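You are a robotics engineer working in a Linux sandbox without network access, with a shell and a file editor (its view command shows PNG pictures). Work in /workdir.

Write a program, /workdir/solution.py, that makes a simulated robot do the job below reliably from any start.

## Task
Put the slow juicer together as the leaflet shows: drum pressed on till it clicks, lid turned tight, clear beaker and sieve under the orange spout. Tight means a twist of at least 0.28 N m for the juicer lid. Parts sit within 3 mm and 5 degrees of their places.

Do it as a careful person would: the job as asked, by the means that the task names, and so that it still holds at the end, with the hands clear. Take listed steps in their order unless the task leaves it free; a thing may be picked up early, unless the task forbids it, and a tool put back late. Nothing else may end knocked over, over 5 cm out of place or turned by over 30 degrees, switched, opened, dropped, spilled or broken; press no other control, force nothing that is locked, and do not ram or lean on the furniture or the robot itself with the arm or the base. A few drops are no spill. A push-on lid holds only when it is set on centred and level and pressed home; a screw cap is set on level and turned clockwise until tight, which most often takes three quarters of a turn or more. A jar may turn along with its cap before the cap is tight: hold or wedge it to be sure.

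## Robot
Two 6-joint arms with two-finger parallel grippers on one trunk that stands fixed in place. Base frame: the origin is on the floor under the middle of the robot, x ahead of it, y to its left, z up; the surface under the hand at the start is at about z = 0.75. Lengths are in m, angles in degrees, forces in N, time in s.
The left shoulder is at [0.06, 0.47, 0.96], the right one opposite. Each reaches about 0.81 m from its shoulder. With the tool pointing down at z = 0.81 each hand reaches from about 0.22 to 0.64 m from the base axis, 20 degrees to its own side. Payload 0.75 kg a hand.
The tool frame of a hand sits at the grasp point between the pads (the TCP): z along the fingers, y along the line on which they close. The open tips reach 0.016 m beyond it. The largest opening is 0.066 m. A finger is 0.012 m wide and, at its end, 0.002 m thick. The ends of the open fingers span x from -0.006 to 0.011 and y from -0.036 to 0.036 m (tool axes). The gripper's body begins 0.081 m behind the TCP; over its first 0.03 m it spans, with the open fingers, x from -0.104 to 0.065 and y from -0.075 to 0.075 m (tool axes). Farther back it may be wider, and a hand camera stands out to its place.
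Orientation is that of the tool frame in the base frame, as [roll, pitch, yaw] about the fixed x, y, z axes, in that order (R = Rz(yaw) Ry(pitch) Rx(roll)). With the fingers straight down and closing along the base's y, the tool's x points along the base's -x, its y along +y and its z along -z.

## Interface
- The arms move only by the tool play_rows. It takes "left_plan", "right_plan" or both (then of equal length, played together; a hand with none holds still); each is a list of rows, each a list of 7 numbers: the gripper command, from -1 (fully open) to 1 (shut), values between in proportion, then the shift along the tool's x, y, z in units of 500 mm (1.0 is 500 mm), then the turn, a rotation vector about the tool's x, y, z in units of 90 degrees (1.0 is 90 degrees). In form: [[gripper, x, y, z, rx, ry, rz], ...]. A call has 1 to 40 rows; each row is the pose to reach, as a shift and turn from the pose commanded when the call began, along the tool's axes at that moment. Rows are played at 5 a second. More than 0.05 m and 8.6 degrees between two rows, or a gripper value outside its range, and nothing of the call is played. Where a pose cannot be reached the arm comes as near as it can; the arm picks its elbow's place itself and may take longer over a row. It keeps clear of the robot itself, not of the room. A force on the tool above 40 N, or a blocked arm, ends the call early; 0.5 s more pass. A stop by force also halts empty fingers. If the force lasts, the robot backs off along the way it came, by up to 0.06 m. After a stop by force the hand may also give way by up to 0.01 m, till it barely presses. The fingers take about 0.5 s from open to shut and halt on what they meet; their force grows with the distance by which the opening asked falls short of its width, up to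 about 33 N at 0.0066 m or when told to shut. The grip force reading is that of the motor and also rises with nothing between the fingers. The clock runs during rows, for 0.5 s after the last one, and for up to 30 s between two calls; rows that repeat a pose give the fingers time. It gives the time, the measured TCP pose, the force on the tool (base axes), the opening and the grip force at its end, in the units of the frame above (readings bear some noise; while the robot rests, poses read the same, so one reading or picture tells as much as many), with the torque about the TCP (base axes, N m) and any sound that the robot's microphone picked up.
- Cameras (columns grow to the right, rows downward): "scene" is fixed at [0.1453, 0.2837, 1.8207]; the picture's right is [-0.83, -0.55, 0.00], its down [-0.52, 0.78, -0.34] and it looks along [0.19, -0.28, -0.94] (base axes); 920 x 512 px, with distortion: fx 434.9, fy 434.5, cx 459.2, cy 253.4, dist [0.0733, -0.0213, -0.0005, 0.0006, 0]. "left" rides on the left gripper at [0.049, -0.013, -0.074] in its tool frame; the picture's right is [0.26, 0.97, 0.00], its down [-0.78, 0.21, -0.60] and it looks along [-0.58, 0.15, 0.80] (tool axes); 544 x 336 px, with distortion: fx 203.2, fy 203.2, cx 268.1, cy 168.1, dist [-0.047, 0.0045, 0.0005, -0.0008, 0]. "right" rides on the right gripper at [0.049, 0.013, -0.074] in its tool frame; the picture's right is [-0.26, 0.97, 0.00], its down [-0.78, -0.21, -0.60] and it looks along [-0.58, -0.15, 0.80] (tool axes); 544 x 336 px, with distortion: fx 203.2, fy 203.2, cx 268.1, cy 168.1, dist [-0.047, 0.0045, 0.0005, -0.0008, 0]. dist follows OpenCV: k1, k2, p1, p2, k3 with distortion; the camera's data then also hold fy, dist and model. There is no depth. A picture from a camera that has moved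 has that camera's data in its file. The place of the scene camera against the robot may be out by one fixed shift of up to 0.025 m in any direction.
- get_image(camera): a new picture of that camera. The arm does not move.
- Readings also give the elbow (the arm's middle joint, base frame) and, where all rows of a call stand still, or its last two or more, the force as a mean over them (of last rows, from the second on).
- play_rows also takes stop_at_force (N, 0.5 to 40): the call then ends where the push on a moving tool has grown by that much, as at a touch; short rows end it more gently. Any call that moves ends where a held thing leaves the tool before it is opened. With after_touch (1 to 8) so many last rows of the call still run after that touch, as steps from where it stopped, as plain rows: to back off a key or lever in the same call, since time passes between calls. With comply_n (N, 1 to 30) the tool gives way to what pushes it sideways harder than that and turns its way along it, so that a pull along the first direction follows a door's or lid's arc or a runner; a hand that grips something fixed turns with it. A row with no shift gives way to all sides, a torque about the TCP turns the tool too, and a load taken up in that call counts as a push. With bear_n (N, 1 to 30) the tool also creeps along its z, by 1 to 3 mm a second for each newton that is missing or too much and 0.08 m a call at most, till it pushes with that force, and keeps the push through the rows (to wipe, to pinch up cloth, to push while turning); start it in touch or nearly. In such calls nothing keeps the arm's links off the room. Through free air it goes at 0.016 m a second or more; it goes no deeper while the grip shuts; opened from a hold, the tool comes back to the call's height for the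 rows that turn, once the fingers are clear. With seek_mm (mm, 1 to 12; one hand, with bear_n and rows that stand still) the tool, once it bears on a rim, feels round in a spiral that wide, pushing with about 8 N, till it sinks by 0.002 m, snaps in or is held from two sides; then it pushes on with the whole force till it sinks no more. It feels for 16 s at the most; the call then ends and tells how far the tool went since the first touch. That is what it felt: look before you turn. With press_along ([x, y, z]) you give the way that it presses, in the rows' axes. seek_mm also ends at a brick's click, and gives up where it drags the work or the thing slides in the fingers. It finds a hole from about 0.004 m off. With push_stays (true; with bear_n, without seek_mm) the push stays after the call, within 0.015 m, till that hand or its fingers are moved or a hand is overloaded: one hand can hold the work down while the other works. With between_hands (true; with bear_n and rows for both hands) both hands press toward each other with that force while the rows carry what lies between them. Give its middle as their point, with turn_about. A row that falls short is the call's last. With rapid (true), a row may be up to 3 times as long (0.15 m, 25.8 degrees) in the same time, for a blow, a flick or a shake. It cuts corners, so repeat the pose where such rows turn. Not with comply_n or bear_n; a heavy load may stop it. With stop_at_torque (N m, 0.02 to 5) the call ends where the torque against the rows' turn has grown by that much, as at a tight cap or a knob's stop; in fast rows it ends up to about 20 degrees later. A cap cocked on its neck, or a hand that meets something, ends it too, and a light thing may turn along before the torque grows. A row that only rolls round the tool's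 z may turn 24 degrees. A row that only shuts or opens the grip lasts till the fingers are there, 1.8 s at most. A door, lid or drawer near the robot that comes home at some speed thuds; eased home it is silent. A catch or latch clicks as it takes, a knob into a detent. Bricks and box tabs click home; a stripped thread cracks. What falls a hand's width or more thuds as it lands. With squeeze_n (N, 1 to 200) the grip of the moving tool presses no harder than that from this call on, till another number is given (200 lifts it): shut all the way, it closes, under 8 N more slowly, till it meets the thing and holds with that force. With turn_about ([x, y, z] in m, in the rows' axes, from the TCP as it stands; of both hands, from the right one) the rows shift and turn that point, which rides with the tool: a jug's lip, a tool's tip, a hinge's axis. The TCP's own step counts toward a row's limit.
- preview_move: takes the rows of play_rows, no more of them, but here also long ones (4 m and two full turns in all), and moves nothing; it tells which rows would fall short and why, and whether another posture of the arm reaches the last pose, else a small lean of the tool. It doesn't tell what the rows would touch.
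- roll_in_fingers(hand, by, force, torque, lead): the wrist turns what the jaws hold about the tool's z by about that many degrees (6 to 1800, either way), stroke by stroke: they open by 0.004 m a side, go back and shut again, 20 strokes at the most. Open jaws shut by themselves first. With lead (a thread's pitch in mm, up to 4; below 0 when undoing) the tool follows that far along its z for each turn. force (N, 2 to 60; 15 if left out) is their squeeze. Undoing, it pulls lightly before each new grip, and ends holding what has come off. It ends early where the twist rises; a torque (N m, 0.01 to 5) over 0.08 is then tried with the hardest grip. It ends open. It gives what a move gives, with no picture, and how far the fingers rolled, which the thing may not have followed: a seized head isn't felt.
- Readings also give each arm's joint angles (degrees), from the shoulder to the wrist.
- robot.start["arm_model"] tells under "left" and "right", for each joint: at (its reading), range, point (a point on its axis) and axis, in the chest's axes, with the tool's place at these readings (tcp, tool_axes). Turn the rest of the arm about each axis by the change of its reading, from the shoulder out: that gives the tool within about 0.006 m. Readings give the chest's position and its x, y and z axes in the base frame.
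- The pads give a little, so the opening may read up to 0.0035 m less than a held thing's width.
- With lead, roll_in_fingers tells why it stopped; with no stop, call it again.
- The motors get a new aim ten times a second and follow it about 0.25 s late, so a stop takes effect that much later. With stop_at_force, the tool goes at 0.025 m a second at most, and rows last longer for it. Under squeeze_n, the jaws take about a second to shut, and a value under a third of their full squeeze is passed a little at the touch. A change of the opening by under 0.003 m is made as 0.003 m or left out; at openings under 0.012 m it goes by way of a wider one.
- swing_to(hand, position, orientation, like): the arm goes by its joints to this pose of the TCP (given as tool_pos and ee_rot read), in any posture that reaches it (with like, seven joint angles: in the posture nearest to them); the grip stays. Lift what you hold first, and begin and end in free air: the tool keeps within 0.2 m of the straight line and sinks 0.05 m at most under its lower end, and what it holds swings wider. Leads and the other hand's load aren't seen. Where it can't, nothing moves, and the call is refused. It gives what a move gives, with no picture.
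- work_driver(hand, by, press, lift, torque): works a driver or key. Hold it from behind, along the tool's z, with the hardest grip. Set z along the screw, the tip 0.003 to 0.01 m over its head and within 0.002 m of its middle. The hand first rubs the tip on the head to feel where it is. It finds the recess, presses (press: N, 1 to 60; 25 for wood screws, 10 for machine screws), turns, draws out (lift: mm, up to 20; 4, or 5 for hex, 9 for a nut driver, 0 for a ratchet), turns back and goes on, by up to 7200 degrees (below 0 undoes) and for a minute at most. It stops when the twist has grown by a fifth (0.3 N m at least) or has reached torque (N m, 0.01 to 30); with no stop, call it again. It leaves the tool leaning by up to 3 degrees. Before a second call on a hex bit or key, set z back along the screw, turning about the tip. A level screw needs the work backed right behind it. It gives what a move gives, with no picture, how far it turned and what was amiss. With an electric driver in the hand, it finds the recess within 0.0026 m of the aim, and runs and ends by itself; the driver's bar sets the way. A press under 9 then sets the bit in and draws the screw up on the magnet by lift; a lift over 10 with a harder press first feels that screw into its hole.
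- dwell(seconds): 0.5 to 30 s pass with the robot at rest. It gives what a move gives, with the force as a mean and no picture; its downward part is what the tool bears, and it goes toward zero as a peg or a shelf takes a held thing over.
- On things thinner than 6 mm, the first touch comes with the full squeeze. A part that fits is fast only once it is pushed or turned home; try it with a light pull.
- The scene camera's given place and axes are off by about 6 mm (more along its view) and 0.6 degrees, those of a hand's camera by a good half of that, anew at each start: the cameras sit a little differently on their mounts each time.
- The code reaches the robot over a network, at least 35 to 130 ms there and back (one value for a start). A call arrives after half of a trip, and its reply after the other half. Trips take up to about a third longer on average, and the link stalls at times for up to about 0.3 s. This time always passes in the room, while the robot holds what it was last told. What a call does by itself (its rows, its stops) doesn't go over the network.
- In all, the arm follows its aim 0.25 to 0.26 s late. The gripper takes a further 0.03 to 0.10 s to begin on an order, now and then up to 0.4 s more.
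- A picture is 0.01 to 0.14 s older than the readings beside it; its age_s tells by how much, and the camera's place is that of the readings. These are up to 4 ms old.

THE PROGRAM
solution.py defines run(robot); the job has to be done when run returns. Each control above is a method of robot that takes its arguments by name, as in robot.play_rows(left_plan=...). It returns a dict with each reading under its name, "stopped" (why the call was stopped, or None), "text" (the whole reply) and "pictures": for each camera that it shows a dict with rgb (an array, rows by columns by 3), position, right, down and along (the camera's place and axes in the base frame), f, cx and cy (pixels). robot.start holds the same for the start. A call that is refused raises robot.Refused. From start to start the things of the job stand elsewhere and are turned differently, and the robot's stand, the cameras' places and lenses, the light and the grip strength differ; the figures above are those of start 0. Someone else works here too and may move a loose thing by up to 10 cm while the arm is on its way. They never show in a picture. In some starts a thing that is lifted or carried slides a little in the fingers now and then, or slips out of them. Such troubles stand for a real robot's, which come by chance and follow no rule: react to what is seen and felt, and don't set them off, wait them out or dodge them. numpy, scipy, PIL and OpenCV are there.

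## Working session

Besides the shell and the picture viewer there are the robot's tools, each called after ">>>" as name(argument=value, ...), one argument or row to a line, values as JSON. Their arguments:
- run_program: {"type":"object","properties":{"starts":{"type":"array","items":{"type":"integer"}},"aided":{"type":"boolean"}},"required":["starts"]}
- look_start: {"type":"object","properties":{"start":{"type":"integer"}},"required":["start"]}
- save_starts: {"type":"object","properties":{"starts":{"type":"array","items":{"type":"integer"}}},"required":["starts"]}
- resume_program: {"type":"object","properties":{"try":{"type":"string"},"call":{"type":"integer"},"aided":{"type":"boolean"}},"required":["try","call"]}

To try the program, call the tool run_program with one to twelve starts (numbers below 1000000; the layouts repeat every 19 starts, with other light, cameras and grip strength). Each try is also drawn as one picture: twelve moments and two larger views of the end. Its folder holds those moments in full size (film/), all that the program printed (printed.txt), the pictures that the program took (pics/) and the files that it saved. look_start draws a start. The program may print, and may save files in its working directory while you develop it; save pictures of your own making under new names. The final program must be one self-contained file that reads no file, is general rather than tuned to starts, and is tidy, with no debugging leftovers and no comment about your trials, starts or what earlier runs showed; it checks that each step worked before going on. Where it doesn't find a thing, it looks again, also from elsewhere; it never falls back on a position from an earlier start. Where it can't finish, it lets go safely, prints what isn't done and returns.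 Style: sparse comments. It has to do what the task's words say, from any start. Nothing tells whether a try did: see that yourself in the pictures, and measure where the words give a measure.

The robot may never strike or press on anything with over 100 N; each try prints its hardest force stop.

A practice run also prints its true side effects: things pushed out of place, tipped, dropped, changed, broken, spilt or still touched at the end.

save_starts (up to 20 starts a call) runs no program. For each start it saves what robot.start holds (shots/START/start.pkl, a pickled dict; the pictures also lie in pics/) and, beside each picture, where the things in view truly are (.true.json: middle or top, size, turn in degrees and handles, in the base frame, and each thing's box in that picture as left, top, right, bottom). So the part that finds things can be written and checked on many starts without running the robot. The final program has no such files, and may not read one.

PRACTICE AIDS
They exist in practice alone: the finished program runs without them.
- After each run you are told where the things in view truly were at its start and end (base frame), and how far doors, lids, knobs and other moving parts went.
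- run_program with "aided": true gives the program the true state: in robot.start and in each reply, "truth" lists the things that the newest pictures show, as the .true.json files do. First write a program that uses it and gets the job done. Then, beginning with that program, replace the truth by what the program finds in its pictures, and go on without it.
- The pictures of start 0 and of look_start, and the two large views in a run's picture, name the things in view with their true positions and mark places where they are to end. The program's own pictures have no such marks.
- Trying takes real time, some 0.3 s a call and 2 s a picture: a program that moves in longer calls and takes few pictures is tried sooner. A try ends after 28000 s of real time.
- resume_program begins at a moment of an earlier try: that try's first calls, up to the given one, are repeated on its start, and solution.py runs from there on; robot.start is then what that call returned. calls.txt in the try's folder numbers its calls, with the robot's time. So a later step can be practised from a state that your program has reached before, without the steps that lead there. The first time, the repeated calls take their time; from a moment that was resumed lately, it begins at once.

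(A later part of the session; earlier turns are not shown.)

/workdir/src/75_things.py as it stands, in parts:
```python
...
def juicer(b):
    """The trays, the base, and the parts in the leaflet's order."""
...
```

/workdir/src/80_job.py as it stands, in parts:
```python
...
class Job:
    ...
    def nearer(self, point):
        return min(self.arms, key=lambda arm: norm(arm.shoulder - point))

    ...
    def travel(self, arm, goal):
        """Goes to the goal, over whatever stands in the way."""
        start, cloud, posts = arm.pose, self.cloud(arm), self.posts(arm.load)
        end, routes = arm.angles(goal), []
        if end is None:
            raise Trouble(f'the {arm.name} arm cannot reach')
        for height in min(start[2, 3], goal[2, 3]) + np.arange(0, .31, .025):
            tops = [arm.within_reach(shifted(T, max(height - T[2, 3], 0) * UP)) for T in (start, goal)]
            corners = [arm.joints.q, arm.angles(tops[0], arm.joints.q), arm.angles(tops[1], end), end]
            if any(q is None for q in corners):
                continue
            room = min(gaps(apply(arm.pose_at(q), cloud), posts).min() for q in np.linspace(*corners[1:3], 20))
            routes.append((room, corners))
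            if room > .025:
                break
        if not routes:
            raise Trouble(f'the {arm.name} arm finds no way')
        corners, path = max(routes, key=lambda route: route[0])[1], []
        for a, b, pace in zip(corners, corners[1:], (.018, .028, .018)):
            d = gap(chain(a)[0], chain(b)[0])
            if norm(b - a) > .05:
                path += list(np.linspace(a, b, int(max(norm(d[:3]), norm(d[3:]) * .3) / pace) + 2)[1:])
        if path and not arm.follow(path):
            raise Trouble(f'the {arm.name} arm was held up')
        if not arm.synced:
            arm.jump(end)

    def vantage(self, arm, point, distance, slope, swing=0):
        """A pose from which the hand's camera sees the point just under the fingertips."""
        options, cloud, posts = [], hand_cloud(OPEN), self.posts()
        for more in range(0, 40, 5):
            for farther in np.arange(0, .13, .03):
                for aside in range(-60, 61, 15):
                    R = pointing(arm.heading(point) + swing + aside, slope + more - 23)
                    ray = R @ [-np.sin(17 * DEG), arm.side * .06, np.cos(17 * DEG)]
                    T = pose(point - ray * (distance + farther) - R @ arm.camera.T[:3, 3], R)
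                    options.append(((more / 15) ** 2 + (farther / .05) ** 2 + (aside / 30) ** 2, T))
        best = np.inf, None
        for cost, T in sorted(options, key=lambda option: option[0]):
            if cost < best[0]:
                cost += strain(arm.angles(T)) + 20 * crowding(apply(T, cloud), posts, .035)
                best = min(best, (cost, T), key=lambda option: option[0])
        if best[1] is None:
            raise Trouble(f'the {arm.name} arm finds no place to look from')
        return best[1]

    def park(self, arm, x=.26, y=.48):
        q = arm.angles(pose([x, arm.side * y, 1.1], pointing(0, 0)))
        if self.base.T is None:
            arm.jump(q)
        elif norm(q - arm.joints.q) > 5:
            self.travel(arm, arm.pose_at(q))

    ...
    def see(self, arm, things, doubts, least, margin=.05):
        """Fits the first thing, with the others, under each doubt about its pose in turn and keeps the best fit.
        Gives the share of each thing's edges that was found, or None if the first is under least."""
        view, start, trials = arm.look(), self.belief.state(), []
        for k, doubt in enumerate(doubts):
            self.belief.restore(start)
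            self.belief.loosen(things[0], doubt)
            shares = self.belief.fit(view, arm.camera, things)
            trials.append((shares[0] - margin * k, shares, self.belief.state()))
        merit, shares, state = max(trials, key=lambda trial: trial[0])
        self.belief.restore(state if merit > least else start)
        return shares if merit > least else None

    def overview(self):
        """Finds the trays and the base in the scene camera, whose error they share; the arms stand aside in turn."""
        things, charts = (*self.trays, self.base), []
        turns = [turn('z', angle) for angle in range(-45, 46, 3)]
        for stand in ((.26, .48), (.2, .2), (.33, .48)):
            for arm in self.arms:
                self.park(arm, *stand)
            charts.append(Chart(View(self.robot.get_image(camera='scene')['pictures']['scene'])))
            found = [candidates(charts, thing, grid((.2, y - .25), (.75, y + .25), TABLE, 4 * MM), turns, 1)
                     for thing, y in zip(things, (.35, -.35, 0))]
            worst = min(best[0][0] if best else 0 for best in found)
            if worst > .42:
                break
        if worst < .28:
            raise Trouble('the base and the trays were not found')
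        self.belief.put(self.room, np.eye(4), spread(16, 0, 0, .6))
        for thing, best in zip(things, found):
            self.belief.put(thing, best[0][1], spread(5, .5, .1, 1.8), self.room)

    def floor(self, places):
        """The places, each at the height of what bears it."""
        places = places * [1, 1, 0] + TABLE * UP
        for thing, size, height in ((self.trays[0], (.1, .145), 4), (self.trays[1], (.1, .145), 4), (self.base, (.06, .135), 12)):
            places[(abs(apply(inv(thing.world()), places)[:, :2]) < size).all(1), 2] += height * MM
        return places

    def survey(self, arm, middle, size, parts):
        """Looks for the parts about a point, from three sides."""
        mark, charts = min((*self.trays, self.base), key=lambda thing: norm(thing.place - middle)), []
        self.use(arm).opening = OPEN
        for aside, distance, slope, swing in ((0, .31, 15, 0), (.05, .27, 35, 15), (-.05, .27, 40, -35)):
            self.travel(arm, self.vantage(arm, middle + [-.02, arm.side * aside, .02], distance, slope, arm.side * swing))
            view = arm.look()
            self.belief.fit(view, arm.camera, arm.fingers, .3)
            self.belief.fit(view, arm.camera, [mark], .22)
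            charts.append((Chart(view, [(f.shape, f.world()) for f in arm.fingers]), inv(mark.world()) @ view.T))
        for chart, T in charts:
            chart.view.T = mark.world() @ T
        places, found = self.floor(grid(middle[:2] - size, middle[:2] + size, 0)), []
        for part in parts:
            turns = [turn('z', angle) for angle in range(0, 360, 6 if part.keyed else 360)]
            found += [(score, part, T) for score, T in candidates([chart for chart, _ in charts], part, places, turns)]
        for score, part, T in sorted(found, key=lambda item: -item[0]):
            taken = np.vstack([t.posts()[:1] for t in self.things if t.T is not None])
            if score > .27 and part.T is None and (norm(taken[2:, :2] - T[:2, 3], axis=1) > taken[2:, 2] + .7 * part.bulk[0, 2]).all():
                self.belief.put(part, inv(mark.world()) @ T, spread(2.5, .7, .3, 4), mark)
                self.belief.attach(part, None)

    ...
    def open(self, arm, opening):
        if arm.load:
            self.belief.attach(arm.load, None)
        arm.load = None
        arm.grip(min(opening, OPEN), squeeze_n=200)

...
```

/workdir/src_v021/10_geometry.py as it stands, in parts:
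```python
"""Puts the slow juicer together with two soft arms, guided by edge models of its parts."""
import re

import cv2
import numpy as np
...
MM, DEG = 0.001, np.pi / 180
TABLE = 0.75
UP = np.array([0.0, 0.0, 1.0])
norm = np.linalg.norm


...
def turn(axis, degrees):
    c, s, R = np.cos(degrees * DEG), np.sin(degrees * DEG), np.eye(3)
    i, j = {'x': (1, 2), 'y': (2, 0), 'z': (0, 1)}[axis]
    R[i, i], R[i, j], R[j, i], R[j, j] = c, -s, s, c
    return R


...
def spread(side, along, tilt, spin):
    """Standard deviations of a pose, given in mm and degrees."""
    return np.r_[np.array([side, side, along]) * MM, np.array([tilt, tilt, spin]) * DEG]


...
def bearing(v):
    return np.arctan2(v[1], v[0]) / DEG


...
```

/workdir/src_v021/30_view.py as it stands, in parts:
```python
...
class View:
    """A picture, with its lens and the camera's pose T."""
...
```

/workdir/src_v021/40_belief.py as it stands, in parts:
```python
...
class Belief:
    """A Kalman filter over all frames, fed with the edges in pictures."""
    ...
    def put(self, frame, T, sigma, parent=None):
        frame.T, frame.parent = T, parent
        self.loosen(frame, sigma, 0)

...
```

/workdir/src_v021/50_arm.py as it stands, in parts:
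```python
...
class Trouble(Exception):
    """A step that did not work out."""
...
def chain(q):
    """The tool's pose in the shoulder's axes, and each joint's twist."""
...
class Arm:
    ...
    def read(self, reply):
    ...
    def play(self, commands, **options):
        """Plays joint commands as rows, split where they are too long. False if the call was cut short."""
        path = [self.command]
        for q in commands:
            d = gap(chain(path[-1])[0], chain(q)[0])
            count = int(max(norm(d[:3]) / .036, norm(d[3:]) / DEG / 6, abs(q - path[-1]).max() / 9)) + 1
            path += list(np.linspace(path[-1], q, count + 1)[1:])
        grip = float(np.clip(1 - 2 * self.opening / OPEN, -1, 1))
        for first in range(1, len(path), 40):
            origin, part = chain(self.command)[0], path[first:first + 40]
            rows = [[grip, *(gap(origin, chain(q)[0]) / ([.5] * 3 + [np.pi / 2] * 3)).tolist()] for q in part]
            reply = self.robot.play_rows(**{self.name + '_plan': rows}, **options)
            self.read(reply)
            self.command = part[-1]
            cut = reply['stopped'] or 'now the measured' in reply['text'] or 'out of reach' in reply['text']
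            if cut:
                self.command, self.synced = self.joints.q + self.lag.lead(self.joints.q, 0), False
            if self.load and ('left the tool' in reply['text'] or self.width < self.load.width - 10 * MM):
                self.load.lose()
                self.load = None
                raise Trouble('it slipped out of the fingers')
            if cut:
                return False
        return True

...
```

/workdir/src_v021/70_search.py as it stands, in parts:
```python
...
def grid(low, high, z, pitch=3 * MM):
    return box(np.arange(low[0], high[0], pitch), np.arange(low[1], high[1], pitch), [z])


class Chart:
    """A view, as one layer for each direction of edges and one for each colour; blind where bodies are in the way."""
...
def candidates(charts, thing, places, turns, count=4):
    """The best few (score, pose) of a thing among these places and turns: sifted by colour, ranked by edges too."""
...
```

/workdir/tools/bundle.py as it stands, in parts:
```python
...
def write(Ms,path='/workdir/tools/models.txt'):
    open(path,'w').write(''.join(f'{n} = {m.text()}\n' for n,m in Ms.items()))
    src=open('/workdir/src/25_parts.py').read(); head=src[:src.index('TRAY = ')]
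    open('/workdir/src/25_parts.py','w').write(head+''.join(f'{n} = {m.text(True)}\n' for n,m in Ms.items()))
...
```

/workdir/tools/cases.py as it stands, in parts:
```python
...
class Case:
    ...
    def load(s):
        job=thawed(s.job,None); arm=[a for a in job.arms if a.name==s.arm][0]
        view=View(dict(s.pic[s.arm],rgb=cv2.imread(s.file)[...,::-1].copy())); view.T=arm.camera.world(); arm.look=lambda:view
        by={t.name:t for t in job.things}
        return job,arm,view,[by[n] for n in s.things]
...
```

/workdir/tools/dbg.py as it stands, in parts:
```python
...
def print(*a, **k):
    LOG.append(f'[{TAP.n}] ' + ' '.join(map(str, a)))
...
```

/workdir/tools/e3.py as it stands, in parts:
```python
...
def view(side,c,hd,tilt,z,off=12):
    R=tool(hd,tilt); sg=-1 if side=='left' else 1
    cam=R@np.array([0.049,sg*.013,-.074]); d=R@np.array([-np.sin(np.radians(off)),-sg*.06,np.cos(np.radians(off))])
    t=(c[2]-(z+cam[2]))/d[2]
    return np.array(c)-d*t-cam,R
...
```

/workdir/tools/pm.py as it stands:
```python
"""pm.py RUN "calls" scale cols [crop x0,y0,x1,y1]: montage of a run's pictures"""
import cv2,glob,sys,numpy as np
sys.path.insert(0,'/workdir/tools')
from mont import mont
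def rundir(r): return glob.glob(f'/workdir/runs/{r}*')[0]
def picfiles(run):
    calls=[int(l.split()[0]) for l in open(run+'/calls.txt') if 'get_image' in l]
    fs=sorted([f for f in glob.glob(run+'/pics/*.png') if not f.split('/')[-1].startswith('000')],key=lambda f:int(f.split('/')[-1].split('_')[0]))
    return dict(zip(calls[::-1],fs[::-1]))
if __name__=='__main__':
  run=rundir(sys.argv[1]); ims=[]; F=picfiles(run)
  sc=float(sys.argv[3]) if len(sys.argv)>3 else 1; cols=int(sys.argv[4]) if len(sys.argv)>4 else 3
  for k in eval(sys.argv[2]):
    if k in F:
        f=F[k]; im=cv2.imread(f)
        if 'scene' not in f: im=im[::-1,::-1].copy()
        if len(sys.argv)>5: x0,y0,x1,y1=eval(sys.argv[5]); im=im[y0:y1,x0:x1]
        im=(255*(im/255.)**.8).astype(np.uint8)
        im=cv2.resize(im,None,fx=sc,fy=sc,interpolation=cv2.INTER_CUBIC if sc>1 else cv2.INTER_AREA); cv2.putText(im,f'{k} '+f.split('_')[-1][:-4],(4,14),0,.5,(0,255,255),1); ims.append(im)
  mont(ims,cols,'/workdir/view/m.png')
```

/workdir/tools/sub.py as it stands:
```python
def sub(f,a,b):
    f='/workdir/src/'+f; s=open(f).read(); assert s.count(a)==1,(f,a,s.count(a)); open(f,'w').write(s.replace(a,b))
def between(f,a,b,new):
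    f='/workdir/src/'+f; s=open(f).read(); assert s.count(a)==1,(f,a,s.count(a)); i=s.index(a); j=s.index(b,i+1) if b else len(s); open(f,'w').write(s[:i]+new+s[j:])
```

View /workdir/view/m.png

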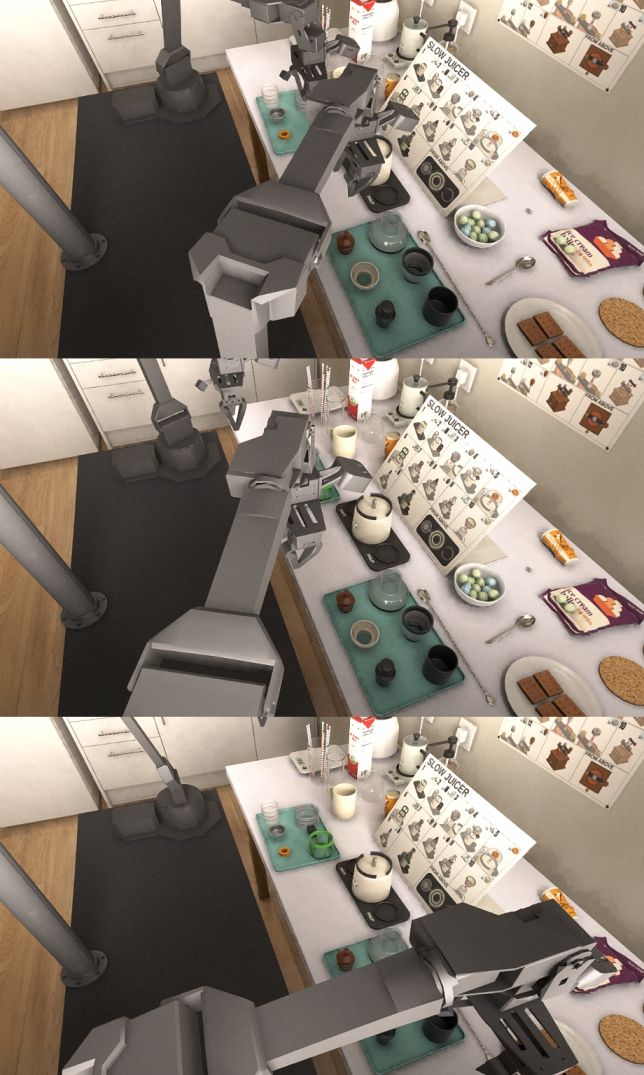

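>>> save_starts(
  starts=[2000,2001,2002,2003,2004,2005,2006,2007,2008,2009,2010,2011,2012,2013,2014,2015,2016,2017,2018,2019],
)

```text
shots/2000: start.pkl, pics/000_scene.true.json, pics/000_right.true.json, pics/000_left.true.json
shots/2001: start.pkl, pics/000_scene.true.json, pics/000_right.true.json, pics/000_left.true.json
shots/2002: start.pkl, pics/000_scene.true.json, pics/000_right.true.json, pics/000_left.true.json
shots/2003: start.pkl, pics/000_scene.true.json, pics/000_right.true.json, pics/000_left.true.json
shots/2004: start.pkl, pics/000_scene.true.json, pics/000_right.true.json, pics/000_left.true.json
shots/2005: start.pkl, pics/000_scene.true.json, pics/000_right.true.json, pics/000_left.true.json
shots/2006: start.pkl, pics/000_scene.true.json, pics/000_right.true.json, pics/000_left.true.json
shots/2007: start.pkl, pics/000_scene.true.json, pics/000_right.true.json, pics/000_left.true.json
shots/2008: start.pkl, pics/000_scene.true.json, pics/000_right.true.json, pics/000_left.true.json
shots/2009: start.pkl, pics/000_scene.true.json, pics/000_right.true.json, pics/000_left.true.json
shots/2010: start.pkl, pics/000_scene.true.json, pics/000_right.true.json, pics/000_left.true.json
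shots/2011: start.pkl, pics/000_scene.true.json, pics/000_right.true.json, pics/000_left.true.json
shots/2012: start.pkl, pics/000_scene.true.json, pics/000_right.true.json, pics/000_left.true.json
shots/2013: start.pkl, pics/000_scene.true.json, pics/000_right.true.json, pics/000_left.true.json
shots/2014: start.pkl, pics/000_scene.true.json, pics/000_right.true.json, pics/000_left.true.json
shots/2015: start.pkl, pics/000_scene.true.json, pics/000_right.true.json, pics/000_left.true.json
shots/2016: start.pkl, pics/000_scene.true.json, pics/000_right.true.json, pics/000_left.true.json
shots/2017: start.pkl, pics/000_scene.true.json, pics/000_right.true.json, pics/000_left.true.json
shots/2018: start.pkl, pics/000_scene.true.json, pics/000_right.true.json, pics/000_left.true.json
shots/2019: start.pkl, pics/000_scene.true.json, pics/000_right.true.json, pics/000_left.true.json
```

>>> save_starts(
  starts=[2020,2021,2022,2023,2024,2025,2026,2027,2028,2029,2030,2031,2032,2033,2034,2035,2036,2037,2038,2039],
)

```text
shots/2020: start.pkl, pics/000_scene.true.json, pics/000_right.true.json, pics/000_left.true.json
shots/2021: start.pkl, pics/000_scene.true.json, pics/000_right.true.json, pics/000_left.true.json
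shots/2022: start.pkl, pics/000_scene.true.json, pics/000_right.true.json, pics/000_left.true.json
shots/2023: start.pkl, pics/000_scene.true.json, pics/000_right.true.json, pics/000_left.true.json
shots/2024: start.pkl, pics/000_scene.true.json, pics/000_right.true.json, pics/000_left.true.json
shots/2025: start.pkl, pics/000_scene.true.json, pics/000_right.true.json, pics/000_left.true.json
shots/2026: start.pkl, pics/000_scene.true.json, pics/000_right.true.json, pics/000_left.true.json
shots/2027: start.pkl, pics/000_scene.true.json, pics/000_right.true.json, pics/000_left.true.json
shots/2028: start.pkl, pics/000_scene.true.json, pics/000_right.true.json, pics/000_left.true.json
shots/2029: start.pkl, pics/000_scene.true.json, pics/000_right.true.json, pics/000_left.true.json
shots/2030: start.pkl, pics/000_scene.true.json, pics/000_right.true.json, pics/000_left.true.json
shots/2031: start.pkl, pics/000_scene.true.json, pics/000_right.true.json, pics/000_left.true.json
shots/2032: start.pkl, pics/000_scene.true.json, pics/000_right.true.json, pics/000_left.true.json
shots/2033: start.pkl, pics/000_scene.true.json, pics/000_right.true.json, pics/000_left.true.json
shots/2034: start.pkl, pics/000_scene.true.json, pics/000_right.true.json, pics/000_left.true.json
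shots/2035: start.pkl, pics/000_scene.true.json, pics/000_right.true.json, pics/000_left.true.json
shots/2036: start.pkl, pics/000_scene.true.json, pics/000_right.true.json, pics/000_left.true.json
shots/2037: start.pkl, pics/000_scene.true.json, pics/000_right.true.json, pics/000_left.true.json
shots/2038: start.pkl, pics/000_scene.true.json, pics/000_right.true.json, pics/000_left.true.json
shots/2039: start.pkl, pics/000_scene.true.json, pics/000_right.true.json, pics/000_left.true.json
```

>>> save_starts(
  starts=[2040,2041,2042,2043,2044,2045,2046,2047,2048,2049,2050,2051,2052,2053,2054,2055,2056,2057,2058,2059],
)

```text
shots/2040: start.pkl, pics/000_scene.true.json, pics/000_right.true.json, pics/000_left.true.json
shots/2041: start.pkl, pics/000_scene.true.json, pics/000_right.true.json, pics/000_left.true.json
shots/2042: start.pkl, pics/000_scene.true.json, pics/000_right.true.json, pics/000_left.true.json
shots/2043: start.pkl, pics/000_scene.true.json, pics/000_right.true.json, pics/000_left.true.json
shots/2044: start.pkl, pics/000_scene.true.json, pics/000_right.true.json, pics/000_left.true.json
shots/2045: start.pkl, pics/000_scene.true.json, pics/000_right.true.json, pics/000_left.true.json
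shots/2046: start.pkl, pics/000_scene.true.json, pics/000_right.true.json, pics/000_left.true.json
shots/2047: start.pkl, pics/000_scene.true.json, pics/000_right.true.json, pics/000_left.true.json
shots/2048: start.pkl, pics/000_scene.true.json, pics/000_right.true.json, pics/000_left.true.json
shots/2049: start.pkl, pics/000_scene.true.json, pics/000_right.true.json, pics/000_left.true.json
shots/2050: start.pkl, pics/000_scene.true.json, pics/000_right.true.json, pics/000_left.true.json
shots/2051: start.pkl, pics/000_scene.true.json, pics/000_right.true.json, pics/000_left.true.json
shots/2052: start.pkl, pics/000_scene.true.json, pics/000_right.true.json, pics/000_left.true.json
shots/2053: start.pkl, pics/000_scene.true.json, pics/000_right.true.json, pics/000_left.true.json
shots/2054: start.pkl, pics/000_scene.true.json, pics/000_right.true.json, pics/000_left.true.json
shots/2055: start.pkl, pics/000_scene.true.json, pics/000_right.true.json, pics/000_left.true.json
shots/2056: start.pkl, pics/000_scene.true.json, pics/000_right.true.json, pics/000_left.true.json
shots/2057: start.pkl, pics/000_scene.true.json, pics/000_right.true.json, pics/000_left.true.json
shots/2058: start.pkl, pics/000_scene.true.json, pics/000_right.true.json, pics/000_left.true.json
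shots/2059: start.pkl, pics/000_scene.true.json, pics/000_right.true.json, pics/000_left.true.json
```

```bash
cd /workdir; cat > tools/ov.py <<'EOF'
"""overview scores for each scene picture against the true layout"""
import os; os.environ['OMP_NUM_THREADS']='1'
from cases import *
import json,time
LAY={}
for f in glob.glob('/workdir/shots/*/pics/000_*.true.json'):
    k=int(f.split('/')[3])%19; j=json.load(open(f)); j=j if isinstance(j,list) else j.get('things') or j.get('truth')
    for t in j:
        if t['name'] in ('left juicer tray','right juicer tray','slow juicer base'): LAY.setdefault(k,{})[t['name'].split()[0]]=(np.array(t['centre'][:2]),t['yaw']+90)
def chart(f):
    return Chart(View(dict(json.load(open(f[:-3]+'json')),rgb=cv2.imread(f)[...,::-1].copy())))
trays,base,_=juicer(Belief()); things=(*trays,base); turns=[turn('z',a) for a in range(-45,46,3)]
def one(a):
    k,f=a; c=chart(f); out=[]
    for thing,y,n in zip(things,(.35,-.35,0),('left','right','slow')):
        b=candidates([c],thing,grid((.2,y-.25),(.75,y+.25),TABLE,4*MM),turns,1)
        out.append((b[0][0],norm(b[0][1][:2,3]-LAY[k%19][n][0])*1000,bearing(b[0][1][:3,0])-LAY[k%19][n][1]) if b else (0,0,0))
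    return k,f,c.view.T[:3,3],out
if __name__=='__main__':
    from multiprocessing import Pool
    jobs=[(int(f.split('/')[3].split('start')[-1]),f) for p in sys.argv[1:] for f in sorted(glob.glob('/workdir/'+p))]
    for k,f,p,out in Pool(2).imap(one,jobs):
        print(k,f[-13:-10],np.round(p,2).tolist(),' | '.join('%.2f %3.0f %3.0f'%o+(' BAD' if o[0]>.2 and (o[1]>35 or abs(o[2])>6) else '') for o in out),flush=True)
EOF
cd tools; head -c 400 ../shots/2000/pics/000_scene.true.json; echo; time python3 ov.py 'shots/20??/pics/000_scene.png' 'runs/032_start55/pics/0*_scene.png'
```

```text
{"time_s": 0.0, "things": [{"name": "slow juicer base", "centre": [0.55, 0.005, 0.813], "size": [0.27, 0.12, 0.126], "yaw": -90.0, "tilt": 0, "foot_top_z": [0.75, 0.876], "box": [327, 204, 410, 305]}, {"name": "green wiper cage", "centre": [0.499, 0.208, 0.781], "size": [0.075, 0.075, 0.055], "yaw": -90.0, "tilt": 0, "foot_top_z": [0.754, 0.809], "box": [322, 310, 361, 347]}, {"name": "clear juice
2000 000 [0.18, 0.26, 1.79] 0.59  21   0 | 0.40  15   0 | 0.49  20   3
2001 000 [0.18, -0.24, 1.8] 0.30  34  -1 | 0.34  25   0 | 0.65  25   0
2002 000 [0.17, 0.07, 1.82] 0.34  14   1 | 0.43  15   1 | 0.54  11   0
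2003 000 [-0.01, 0.87, 1.82] 0.54  16  -2 | 0.24  19   0 | 0.53  21   0
2004 000 [0.08, -0.12, 2.15] 0.46  29   0 | 0.25  25   3 | 0.64  27   1
2005 000 [0.22, 0.25, 1.79] 0.62  19   0 | 0.50  20   1 | 0.64  19   1
2006 000 [0.05, 0.15, 2.14] 0.45  27  -1 | 0.38  22   0 | 0.61  28  -1
2007 000 [0.01, 0.03, 2.16] 0.37  11  -1 | 0.36  15  -1 | 0.54  17   0
2008 000 [0.2, 0.13, 1.83] 0.60  12   0 | 0.46  12   0 | 0.65  16   0
2009 000 [0.12, 0.32, 1.81] 0.47  18  -2 | 0.46  20   0 | 0.28  19  -6
2010 000 [0.01, 0.23, 2.12] 0.39  14   0 | 0.45  15  -1 | 0.38  17   3
2011 000 [-0.02, -0.26, 1.79] 0.28  13   2 | 0.55  14   2 | 0.58  13   0
2012 000 [0.14, 0.26, 1.81] 0.46   7  -1 | 0.51   7   0 | 0.41   4   0
2013 000 [0.18, 0.81, 1.45] 0.51  21  -2 | 0.44  33   1 | 0.55  25   0
2014 000 [0.21, 0.04, 1.87] 0.43  12   0 | 0.38  11   1 | 0.60  11   0
2015 000 [0.06, -0.12, 2.14] 0.35  35   0 | 0.25  31   1 | 0.64  34   0
2016 000 [0.2, 0.18, 1.83] 0.47  19  -1 | 0.45  23   0 | 0.60  18   0
2017 000 [0.17, 0.2, 1.81] 0.60  19   0 | 0.42  27   1 | 0.55  15   0
2018 000 [0.12, 0.26, 1.81] 0.45  16  -1 | 0.44  19   0 | 0.45  12   3
2019 000 [0.2, 0.07, 1.83] 0.61  11   0 | 0.46   9   0 | 0.62   6   0
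2020 000 [0.26, 0.05, 1.84] 0.56  29  -1 | 0.35  31   0 | 0.64  24   0
2021 000 [0.19, 0.0, 1.84] 0.50  14   1 | 0.48   7   1 | 0.66  11   0
2022 000 [0.11, 0.03, 1.84] 0.40  24  -2 | 0.50  19   0 | 0.44  20   0
2023 000 [0.14, 0.05, 1.8] 0.37  34   0 | 0.45  25   0 | 0.58  34  -2
2024 000 [0.27, -0.0, 1.84] 0.40   9   0 | 0.40  11   1 | 0.68   8   1
2025 000 [0.27, 0.2, 1.83] 0.59  16  -1 | 0.46  14   0 | 0.65  14  -1
2026 000 [0.03, 0.09, 2.17] 0.32  31   2 | 0.30  29  -1 | 0.40  32   0
2027 000 [0.17, -0.58, 1.56] 0.30  33   0 | 0.51  35   0 BAD | 0.24 136  15 BAD
2028 000 [0.01, -0.07, 1.8] 0.26  19   1 | 0.45  21   0 | 0.51  17   0
2029 000 [-0.1, 0.98, 2.19] 0.57  23   0 | 0.27  29   2 | 0.47  36   0 BAD
2030 000 [-0.05, -0.23, 1.79] 0.46  34   2 | 0.52  29  -1 | 0.66  30   0
2031 000 [0.14, 0.3, 1.8] 0.60  21  -1 | 0.37  19   0 | 0.56  17   0
2032 000 [-0.44, 0.88, 2.18] 0.48  12   1 | 0.38  12   1 | 0.35  14   0
2033 000 [0.17, 0.1, 1.86] 0.53  23   0 | 0.28  30   1 | 0.62  25   0
2034 000 [0.09, -0.06, 2.16] 0.45  15   0 | 0.31  21   1 | 0.66  20   0
2035 000 [0.08, 0.74, 1.93] 0.57  17  -1 | 0.30  23   0 | 0.54  23   0
2036 000 [0.18, 0.25, 1.8] 0.56  22   0 | 0.40  14   1 | 0.49  27   0
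2037 000 [0.14, 0.04, 1.84] 0.33  17   2 | 0.37  30   0 | 0.43  29   0
2038 000 [0.2, 0.31, 1.78] 0.63   4   0 | 0.46  12   0 | 0.54   7   0
2039 000 [0.16, 0.11, 1.8] 0.58  19  -1 | 0.48  14   0 | 0.64  21   0
2040 000 [-0.14, 0.89, 2.19] 0.57   8  -2 | 0.22  18   1 | 0.58   9   0
2041 000 [0.05, -0.19, 1.8] 0.32  10   1 | 0.58   9   0 | 0.59  11   0
2042 000 [0.25, 0.18, 1.8] 0.58  19   0 | 0.46  22   0 | 0.64  16   1
2043 000 [0.27, 0.2, 1.81] 0.58  23   0 | 0.51  23   1 | 0.64  21   1
2044 000 [0.2, 0.11, 1.82] 0.52  15  -1 | 0.40  17   0 | 0.61  15  -1
2045 000 [-0.3, 1.17, 1.99] 0.53  36  -1 BAD | 0.15  72   2 | 0.38  44  -3 BAD
2046 000 [0.2, 0.32, 1.79] 0.59  16   0 | 0.34  20   0 | 0.64  15   0
2047 000 [0.0, 0.05, 2.18] 0.30  40  -2 BAD | 0.21  52   0 BAD | 0.40  35   0 BAD
2048 000 [0.08, -0.54, 1.61] 0.47  11   0 | 0.38  10  -1 | 0.36  13   0
2049 000 [0.06, -0.61, 1.66] 0.40  31  -1 | 0.43  27   2 | 0.29  25   0
2050 000 [-0.03, -0.27, 2.11] 0.33  23  -1 | 0.36  20   0 | 0.54  25   0
2051 000 [0.05, -0.06, 1.82] 0.29   6  -2 | 0.27  15   1 | 0.58  17   0
2052 000 [0.07, 0.13, 2.19] 0.49   7   0 | 0.36   6  -2 | 0.62   5   0
2053 000 [0.22, -0.17, 1.81] 0.39  17   0 | 0.37   9   1 | 0.66  16   0
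2054 000 [-0.41, 0.79, 2.18] 0.47  11   2 | 0.40  17   3 | 0.49  16   0
2055 000 [0.11, 0.25, 1.79] 0.39  10   0 | 0.50  15   1 | 0.36  19   0
2056 000 [0.08, 0.2, 1.81] 0.43  16  -1 | 0.49  16   0 | 0.41  12   0
2057 000 [-0.03, 0.72, 1.89] 0.58  18   0 | 0.25  19   0 | 0.57  16   0
2058 000 [0.28, -0.26, 1.82] 0.46  36  -1 BAD | 0.43  28   0 | 0.60  36   0 BAD
2059 000 [0.08, 0.1, 2.16] 0.44  16   1 | 0.49  19   1 | 0.54  15   0
55 000 [0.12, -0.59, 1.55] 0.25  10  -1 | 0.48  13   0 | 0.45  16  -3
55 003 [0.12, -0.59, 1.55] 0.50  14  -1 | 0.21 250  -3 BAD | 0.62  12   0
55 007 [0.12, -0.59, 1.55] 0.00   0   0 | 0.52  13   0 | 0.63  12   0
55 011 [0.12, -0.59, 1.55] 0.51  10  -1 | 0.27 243  -3 BAD | 0.64  12   0
real	2m42.639s
user	5m11.125s
sys	0m4.586s
```

```bash
cd /workdir/tools; time python3 ov.py 'runs/019_*/pics/0[01][37]_scene.png' 'runs/021_*/pics/0[01][371]_scene.png' 'runs/032_*/pics/0[01][371]_scene.png' 2>&1 | awk '{print}' | cut -c1-110
```

```text
29 003 [0.19, 0.09, 1.82] 0.62  15   0 | 0.49  16   1 | 0.71  18   1
30 003 [0.26, 0.04, 1.84] 0.59  16  -1 | 0.47   6  -3 | 0.68  10  -1
31 003 [0.13, 0.19, 1.82] 0.55  18  -1 | 0.48  18  -1 | 0.65  21   0
32 003 [0.2, 0.14, 1.83] 0.63  21   0 | 0.53  21   0 | 0.70  18   0
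33 003 [-0.07, -0.02, 2.15] 0.53  14   1 | 0.54  22   0 | 0.70  19   0
34 003 [-0.41, 0.82, 2.14] 0.35  13   0 | 0.37  13  -1 | 0.60  15   0
34 007 [-0.41, 0.82, 2.14] 0.38  13   0 | 0.37  19  -1 | 0.59  15   0
35 003 [-0.02, -0.11, 1.82] 0.53  21  -1 | 0.49  17  -1 | 0.66  20   0
36 003 [0.17, 0.37, 1.79] 0.58   5  -1 | 0.49  10   0 | 0.70   5   0
37 003 [0.14, 0.15, 1.84] 0.57  11   1 | 0.52  14   1 | 0.69  12   0
38 003 [0.06, 0.36, 2.15] 0.47  26   0 | 0.51  27   1 | 0.70  25   0
39 003 [0.27, 0.04, 1.85] 0.56   4   0 | 0.50   9   1 | 0.66   4   0
40 003 [-0.41, 1.03, 1.99] 0.52  17   2 | 0.43  14   0 | 0.41  14  -3
40 007 [-0.41, 1.03, 1.99] 0.49  17  -1 | 0.28  14   0 | 0.52  17   0
40 011 [-0.41, 1.03, 1.99] 0.55  29   2 | 0.44  14   0 | 0.38  21  -3
41 003 [0.02, 0.27, 2.13] 0.64  15   0 | 0.49  17   1 | 0.69  12   0
42 003 [0.17, 0.28, 1.81] 0.56  15  -1 | 0.54  18   0 | 0.54  17   0
43 003 [0.15, 0.27, 1.78] 0.61  15   0 | 0.45  19   0 | 0.66  14   0
44 003 [0.26, -0.24, 1.82] 0.58  21  -1 | 0.53  16   0 | 0.69  21   0
45 003 [0.18, -0.05, 1.84] 0.54  29   1 | 0.47  19   1 | 0.59  21   0
46 003 [-0.02, -0.12, 1.8] 0.49  32   1 | 0.53  32   0 | 0.63  28   0
47 003 [0.1, 0.05, 2.15] 0.60   5   0 | 0.54   9   0 | 0.67   7  -2
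48 003 [-0.12, 0.74, 1.76] 0.24   8   0 | 0.45  13   1 | 0.43   4  -2
48 007 [-0.12, 0.74, 1.76] 0.54   6   0 | 0.19  32   1 | 0.58   2  -2
48 011 [-0.12, 0.74, 1.76] 0.29  16  -6 | 0.45   4   1 | 0.58   2  -2
49 003 [0.21, 0.25, 1.81] 0.62  17  -1 | 0.48  21   0 | 0.70  14  -1
50 003 [0.13, 0.3, 1.8] 0.48  23   2 | 0.47  26  -1 | 0.69  26   0
51 003 [0.1, 0.21, 1.79] 0.57   5   0 | 0.50   8   0 | 0.65   2   0
52 003 [-0.13, 0.64, 1.98] 0.32  22   1 | 0.45  12   0 | 0.71  16   0
52 007 [-0.13, 0.64, 1.98] 0.52  22   1 | 0.33  15   0 | 0.57  16   0
53 003 [0.2, 0.1, 1.83] 0.60  17   0 | 0.50  24  -1 | 0.65  18   0
54 003 [-0.16, 0.62, 1.92] 0.40   9   2 | 0.41  16  -1 | 0.64   4   0
54 007 [-0.16, 0.62, 1.92] 0.31   9   2 | 0.38  16  -1 | 0.21 154   3 BAD
54 011 [-0.16, 0.62, 1.92] 0.39   9  -1 | 0.40  16  -1 | 0.66   4   0
55 003 [0.12, -0.59, 1.55] 0.50  14  -1 | 0.21 250  -3 BAD | 0.62  12   0
55 007 [0.12, -0.59, 1.55] 0.00   0   0 | 0.52  13   0 | 0.63  12   0
55 011 [0.12, -0.59, 1.55] 0.51  10  -1 | 0.27 243  -3 BAD | 0.64  12   0
56 003 [-0.03, 0.04, 1.8] 0.56  23   1 | 0.53  28   1 | 0.68  23   0
real	1m34.042s
user	3m1.758s
sys	0m2.521s
```

```bash
cd /workdir/tools; cat > /tmp/e.py <<'EOF'
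from sub import *
between('80_job.py',"        things, charts = (*self.trays, self.base), []\n","    def floor(self, places):",'''        things, found = (*self.trays, self.base), [(0, None)] * 3
        turns = [turn('z', angle) for angle in range(-45, 46, 3)]
        for stand in ((.26, .48), (.2, .2), (.33, .48), (.3, .12)):
            for arm in self.arms:
                self.park(arm, *stand)
            chart = Chart(View(self.robot.get_image(camera='scene')['pictures']['scene']))
            for k, y in enumerate((.35, -.35, 0)):
                places = grid((.2, y - .25), (.75, y + .25), TABLE, 4 * MM)
                found[k] = max([found[k], *candidates([chart], things[k], places, turns, 1)], key=first)
            worst = min(map(first, found))
            if worst > .4:
                break
        if worst < .27:
            raise Trouble('the base and the trays were not found')
        self.belief.put(self.room, np.eye(4), spread(16, 0, 0, .6))
        for thing, (_, T) in zip(things, found):
            self.belief.put(thing, T, spread(5, .5, .1, 1.8), self.room)

''')
s=open('/workdir/src/80_job.py').read()
for v in ('route: route[0]','option: option[0]','trial: trial[0]','o: o[0]'): s=s.replace('key=lambda '+v,'key=first')
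s=s.replace("sorted(found, key=lambda item: -item[0])","sorted(found, key=first, reverse=True)")
open('/workdir/src/80_job.py','w').write(s)
sub('10_geometry.py',"import re\n","import re\nfrom operator import itemgetter\n")
sub('10_geometry.py',"norm = np.linalg.norm\n","norm, first = np.linalg.norm, itemgetter(0)\n")
sub('50_arm.py',"""        for first in range(1, len(path), 40):
            origin, part = chain(self.command)[0], path[first:first + 40]""","""        for k in range(1, len(path), 40):
            origin, part = chain(self.command)[0], path[k:k + 40]""")
EOF
PYTHONPATH=. python3 /tmp/e.py; grep -n "first" ../src/*.py | grep -v '"""' | cut -c1-170; cd ../runs; for a in "48 9 32" "51 18 62" "52 40 66"; do set -- $a; echo "--- $1"; awk -v a=$2 -v b=$3 -F'[][]' '$2>=a && $2<=b' 032_start$1/log.txt | grep -v "move\|choose" | cut -c1-190; done
```

```text
../src/10_geometry.py:13:norm, first = np.linalg.norm, itemgetter(0)
../src/80_job.py:52:        corners, path = max(routes, key=first)[1], []
../src/80_job.py:73:        for cost, T in sorted(options, key=first):
../src/80_job.py:76:                best = min(best, (cost, T), key=first)
../src/80_job.py:106:        merit, shares, state = max(trials, key=first)
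../src/80_job.py:120:                found[k] = max([found[k], *candidates([chart], things[k], places, turns, 1)], key=first)
../src/80_job.py:121:            worst = min(map(first, found))
../src/80_job.py:153:        for score, part, T in sorted(found, key=first, reverse=True):
../src/80_job.py:195:        hold = min(options, key=first)[1]
../src/80_job.py:281:        (cost, tilt, side, heading, goal_heading), arm = min(((self.choose(a, part), a) for a in self.arms), key=first)
../src/80_job.py:337:        T = min(options, key=first)[1]
../src/80_job.py:468:        _, arm, tilt, headings = max(options, key=first)
--- 48
[12]    fit left t 0.63 d7.4
[14]    fit left t 0.66 d1.5
[16]    fit left t 0.67 d1.0
[16]   survey: missing ['black beaker', 'strainer', 'auger', 'lid', 'feed cone', 'pusher']
[19]    fit right  0.55 d19.6
[21]    fit right  0.51 d1.3
[23]    fit right  0.41 d1.2
[23]   survey: missing []
[23] == [23] found  cpu 36
[25]    fit base 0.23 d36.1
[25]    fit base 0.27 d43.2
[25] Base: the base is not where it was; looking again.
--- 51
[19]    fit base 0.84 d8.1
[19]    fit base 0.84 d8.1
[21]    fit base 0.80 d1.2
[21]    fit base 0.80 d1.2
[21]   base at [0.55  0.055 0.75 ] -0.6 ([0.55, 0.055, 0.813], [0.75, 0.876], -90.0, 0)
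[23]    fit base 0.79 d0.5
[23]    fit base 0.79 d0.6
[29]      play l pull [505.0, 58.6, 870.2] F [-0.2, -1.3, -3.7] T [-0.25, 0.0, 0.04] w 4.6
[30]    fit base 0.76 d0.3
[31]      play l pull [504.9, 58.7, 870.3] F [0.5, -1.6, -6.4] T [-0.29, -0.1, 0.02] w 4.6
[32]    fit base 0.76 d0.1
[33]      play l pull [503.5, 59.4, 870.3] F [-5.3, 1.6, -9.6] T [-0.25, -0.13, -0.01] w 4.6
[34]    fit base 0.76 d1.2
[35]      play l pull [492.7, 64.6, 870.9] F [19.4, -13.1, -8.4] T [-0.1, 0.13, -0.11] w 4.6
[36]    fit base 0.77 d1.3
[37]      play l pull [470.4, 68.7, 872.3] F [20.2, -8.8, -9.0] T [-0.08, -0.2, -0.05] w 4.6
[38]    fit base 0.76 d3.0
[39]      play l pull [446.9, 70.1, 873.1] F [20.5, -5.4, -9.4] T [0.01, -0.22, -0.07] w 4.3
[40]    fit base 0.76 d2.4
[41]      play l pull [422.9, 66.8, 874.3] F [18.1, -3.9, -7.6] T [0.12, -0.21, -0.08] w 4.0
[42]    fit base 0.77 d1.7
[43]      play l pull [396.3, 60.8, 875.2] F [16.5, -1.0, -8.6] T [0.07, -0.19, -0.03] w 4.0
[44]    fit base 0.76 d2.3
[45]      play l pull [371.1, 54.4, 875.8] F [15.3, 2.1, -3.5] T [0.21, -0.24, -0.07] w 3.6
[46]    fit base 0.76 d2.7
[47]      play l pull [366.2, 52.2, 876.1] F [13.0, 2.1, -4.6] T [0.08, -0.1, 0.06] w 3.3
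[48]    fit base 0.54 d4.0
[53]    fit base 0.83 d10.7
[53]    fit base 0.83 d10.7
[55]    fit base 0.20 d2.5
[55]    fit base 0.29 d32.5
[55] Base: the base is not where it was; looking again.
[59]    fit base 0.86 d0.7
[59]    fit base 0.86 d0.7
[61]    fit base 0.78 d0.8
[61]    fit base 0.78 d0.8
[61]   base at [0.472 0.042 0.75 ] 5.7 ([0.468, 0.042, 0.813], [0.75, 0.876], -84.0, 0)
--- 52
[40]    fit base 0.72 d1.8
[41]      play l pull [402.2, 76.1, 871.9] F [17.5, -7.3, -11.7] T [0.01, 0.04, -0.19] w 4.5
[42]    fit base 0.73 d1.5
[43]      play l pull [378.8, 75.2, 872.9] F [16.6, -3.9, -10.2] T [0.01, -0.21, -0.24] w 4.5
[44]    fit base 0.72 d2.6
[45]      play l pull [354.9, 71.9, 873.8] F [15.3, -1.5, -9.9] T [0.05, -0.09, -0.14] w 4.2
[46]    fit base 0.74 d1.6
[47]      play l pull [327.0, 68.6, 874.6] F [14.9, -3.0, -9.7] T [0.06, -0.21, -0.16] w 3.9
[48]    fit base 0.72 d3.4
[49]      play l pull [304.9, 67.0, 875.0] F [15.7, -2.8, -4.8] T [0.04, -0.27, -0.07] w 3.6
[50]    fit base 0.72 d2.9
[51]      play l pull [302.3, 66.9, 875.0] F [14.3, -5.0, -5.4] T [0.16, -0.15, -0.08] w 3.4
[52]    fit base 0.73 d5.4
[57]    fit base 0.80 d1.5
[57]    fit base 0.80 d1.5
[59]    fit base 0.24 d2.5
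[59]    fit base 0.27 d37.3
[59] Base: the base is not where it was; looking again.
```

```bash
cd /workdir; sed -i 's/, (.33, .48), (.3, .12)):/, (.33, .48)):/' src/80_job.py; grep -H "not where it was\|slipped" runs/0{18,19,20,21,22,32}_*/printed.txt | cut -c1-150; for k in 50; do awk -v a=80 -v b=100 -F'[][]' '$2>=a && $2<=b' runs/032_start$k/log.txt | grep -v "choose" | cut -c1-190; done; grep -c . runs/032_start45/log.txt;  awk -v a=330 -v b=352 -F'[][]' '$2>=a && $2<=b' runs/032_start45/log.txt | grep -v "choose" | cut -c1-250
```

```text
runs/018_start26/printed.txt:[108] Sieve: it is not where it was; trying again.
runs/018_start26/printed.txt:[317] Lid: it slipped out of the fingers; trying again.
runs/019_start30/printed.txt:[270] Cage: it slipped out of the fingers; trying again.
runs/019_start33/printed.txt:[62] Clear beaker: it is not where it was; trying again.
runs/019_start33/printed.txt:[71] Clear beaker: it is not where it was; trying again.
runs/019_start33/printed.txt:[205] Seal: it is not where it was; trying again.
runs/019_start35/printed.txt:[63] Clear beaker: it is not where it was; trying again.
runs/019_start35/printed.txt:[72] Clear beaker: it is not where it was; trying again.
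runs/019_start36/printed.txt:[65] Clear beaker: it is not where it was; trying again.
runs/020_start34/printed.txt:[250] Strainer: it is not where it was.
runs/020_start35/printed.txt:[182] Seal: it is not where it was.
runs/021_start39/printed.txt:Seal: it is not where it was.
runs/021_start39/printed.txt:Seal: it is not where it was.
runs/021_start40/printed.txt:Seal: it slipped out of the fingers.
runs/021_start41/printed.txt:Sieve: it is not where it was.
runs/021_start42/printed.txt:Black beaker: it is not where it was.
runs/021_start43/printed.txt:Seal: it slipped out of the fingers.
runs/022_start39/printed.txt:[63] Clear beaker: it is not where it was.
runs/022_start39/printed.txt:[99] Black beaker: it is not where it was.
runs/022_start40/printed.txt:[209] Seal: it slipped out of the fingers.
runs/032_start45/printed.txt:[340] Lid: it slipped out of the fingers.
runs/032_start48/printed.txt:[25] Base: the base is not where it was; looking again.
runs/032_start50/printed.txt:[88] Black beaker: it is not where it was.
runs/032_start51/printed.txt:[55] Base: the base is not where it was; looking again.
runs/032_start52/printed.txt:[59] Base: the base is not where it was; looking again.
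[80]      move l 2 by [0.1, 0.1, -4.2] miss [1.2, 0.9, -0.6] F [0.8, -0.1, -1.8] w 57.6  off [1.3, 0.8, 4.6]
[81]      move l 2 by [-1.2, -0.9, -3.7] miss [-0.1, 0.6, -0.4] F [0.3, -0.4, -1.3] w 57.6  off [-0.1, 0.6, 0.6]
[82]    fit clear  0.71 d0.0; base 0.68 d0.2
[82]    fit clear  0.71 d0.0; base 0.68 d0.2
[82]     watch clear beaker belief [-0.1, 0.8, 0.5] 0.1 true [-0.1, 0.5, 0.0] 0 yaw -31.0
[82]   lowered clear beaker belief [-0.1, 0.8, 0.5] 0.1 true [-0.1, 0.5, 0.0] 0 yaw -31.0
[84]      move l 9 by [-11.1, 13.2, 47.0] miss [-1.0, 0.4, -0.9] F [0.1, -1.1, -2.2] w 66.0 
[86]    fit clear  0.65 d0.8; base 0.71 d0.6
[86]    fit clear  0.66 d0.8; base 0.70 d0.6
[86]    fit clear  0.65 d0.8; base 0.71 d0.6
[86]   SEATED clear beaker belief [-0.3, 0.1, -0.0] 0.2 true [-0.1, 0.5, 0.0] 0 yaw -31.0
[86] == [86] before black beaker  cpu 17
[87]      move l 7 by [94.7, 55.7, 12.2] miss [-1.8, 0.2, 0.2] F [-4.1, 1.6, 0.0] w 66.0 
[88]    fit black  0.17 d4.5
[88]    fit black  0.26 d23.3
[88] Black beaker: it is not where it was.
[89]      move l 10 by [-6.8, 7.8, 58.3] miss [0.3, 2.2, -1.6] F [-0.4, 1.0, -1.8] w 66.0 
[89]   recovered
[90]      move l 6 by [-7.5, -32.1, 56.7] miss [0.5, -0.0, 0.2] F [0.5, -0.2, -0.6] w 66.0 
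[91]    fit base 0.70 d1.1
[92]      move l 6 by [-51.6, 63.0, -51.6] miss [1.9, -1.9, 0.6] F [4.3, -4.5, 0.4] w 66.0 
[93]    fit base 0.70 d0.3
[94]      move l 12 by [35.8, -35.5, -6.5] miss [-0.6, 0.6, -0.5] F [0.0, 0.2, -0.5] w 66.0 
[95]    fit base 0.72 d1.0
[95]   survey: missing ['black beaker']
[96]      move l 10 by [-53.2, 51.0, 57.9] miss [0.2, 0.3, 2.7] F [0.3, 0.3, -0.4] w 66.0 
[97]    fit left t 0.72 d1.0
[98]      move l 6 by [-52.9, 56.8, -55.3] miss [0.6, -0.7, -0.5] F [0.2, -1.1, -1.0] w 66.0 
[99]    fit left t 0.75 d0.1
[100]      move l 12 by [34.9, -31.7, -4.5] miss [-0.6, 0.4, -1.0] F [0.4, 0.0, -1.0] w 66.0 
666
[330]      move r 15 by [65.7, -252.6, -80.5] miss [1.1, 1.8, 0.7] F [1.7, 0.7, -0.3] w 65.9 
[331]    fit lid 0.58 d1.6
[331]    fit lid 0.58 d1.7
[332]      move r 3 by [12.0, 12.0, -28.6] miss [1.5, -2.5, 0.7] F [-2.9, -0.7, -1.3] w 65.9 
[333]    fit lid 0.59 d0.7
[333]    fit lid 0.59 d0.7
[334]      move r 2 by [0.0, 3.3, -3.1] miss [1.2, -0.8, -0.5] F [-0.1, -0.4, -1.6] w 65.9 
[335]      move r 1 by [-1.2, 0.8, 0.5] miss [-0.3, 0.2, -0.7] F [-3.2, 2.0, -0.8] w 65.9 
[336]      move r 8 by [14.2, 15.8, -29.7] miss [0.4, -2.2, -0.9] F [-1.3, -1.3, -1.9] w 65.9 
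[337]      move r 1 by [-0.4, 2.2, 0.8] miss [1.3, -0.0, 0.2] F [3.3, 0.4, -0.6] w 65.9 
[338]      move r 1 by [-1.3, 0.0, -0.2] miss [0.6, 0.1, 0.8] F [1.7, 1.1, -1.6] w 65.9 
[339]   held 44.8
[340]    call 340 says stopped in row 8 (right hand): the held thing left the tool; the commanded pose is now the measured one | stopped in row 8 (right hand): the held thing left the tool; the commanded pose is now the measured one
[340] Lid: it slipped out of the fingers.
[342]      move r 10 by [-11.3, -12.7, 54.4] miss [-1.6, -1.2, -2.1] F [-3.4, -0.6, -2.3] w 14.0 
[342]   recovered
[343]      move r 10 by [-18.0, 24.1, 84.7] miss [0.3, 0.6, -0.3] F [2.3, 2.1, -0.1] w 66.1 
[345]    fit right  0.68 d0.2
[346]      move r 6 by [-55.7, -48.8, -52.8] miss [0.6, 1.4, 1.6] F [1.1, 0.3, -0.8] w 66.1 
[347]    fit right  0.61 d0.5
[348]      move r 12 by [22.9, 21.9, -6.8] miss [1.1, -1.3, 0.7] F [-0.1, -0.7, 1.0] w 66.1 
[349]    fit right  0.56 d0.7
[349]   survey: missing []
[349]   SOUGHT lid [491.0, -312.8, 754.0] 0 true ([0.488, -0.313, 0.796], [0.754, 0.838], -92.0, 0)
[350]      move r 4 by [32.5, -18.4, -46.1] miss [1.9, 0.4, 0.3] F [4.7, 1.1, -1.8] w 66.1 
[351]    fit lid 0.59 d0.9
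[351]    fit lid 0.59 d0.9
[352]      move r 3 by [10.8, 15.3, -28.1] miss [-0.7, 1.4, 1.1] F [-2.7, 0.3, 0.9] w 66.1 
```

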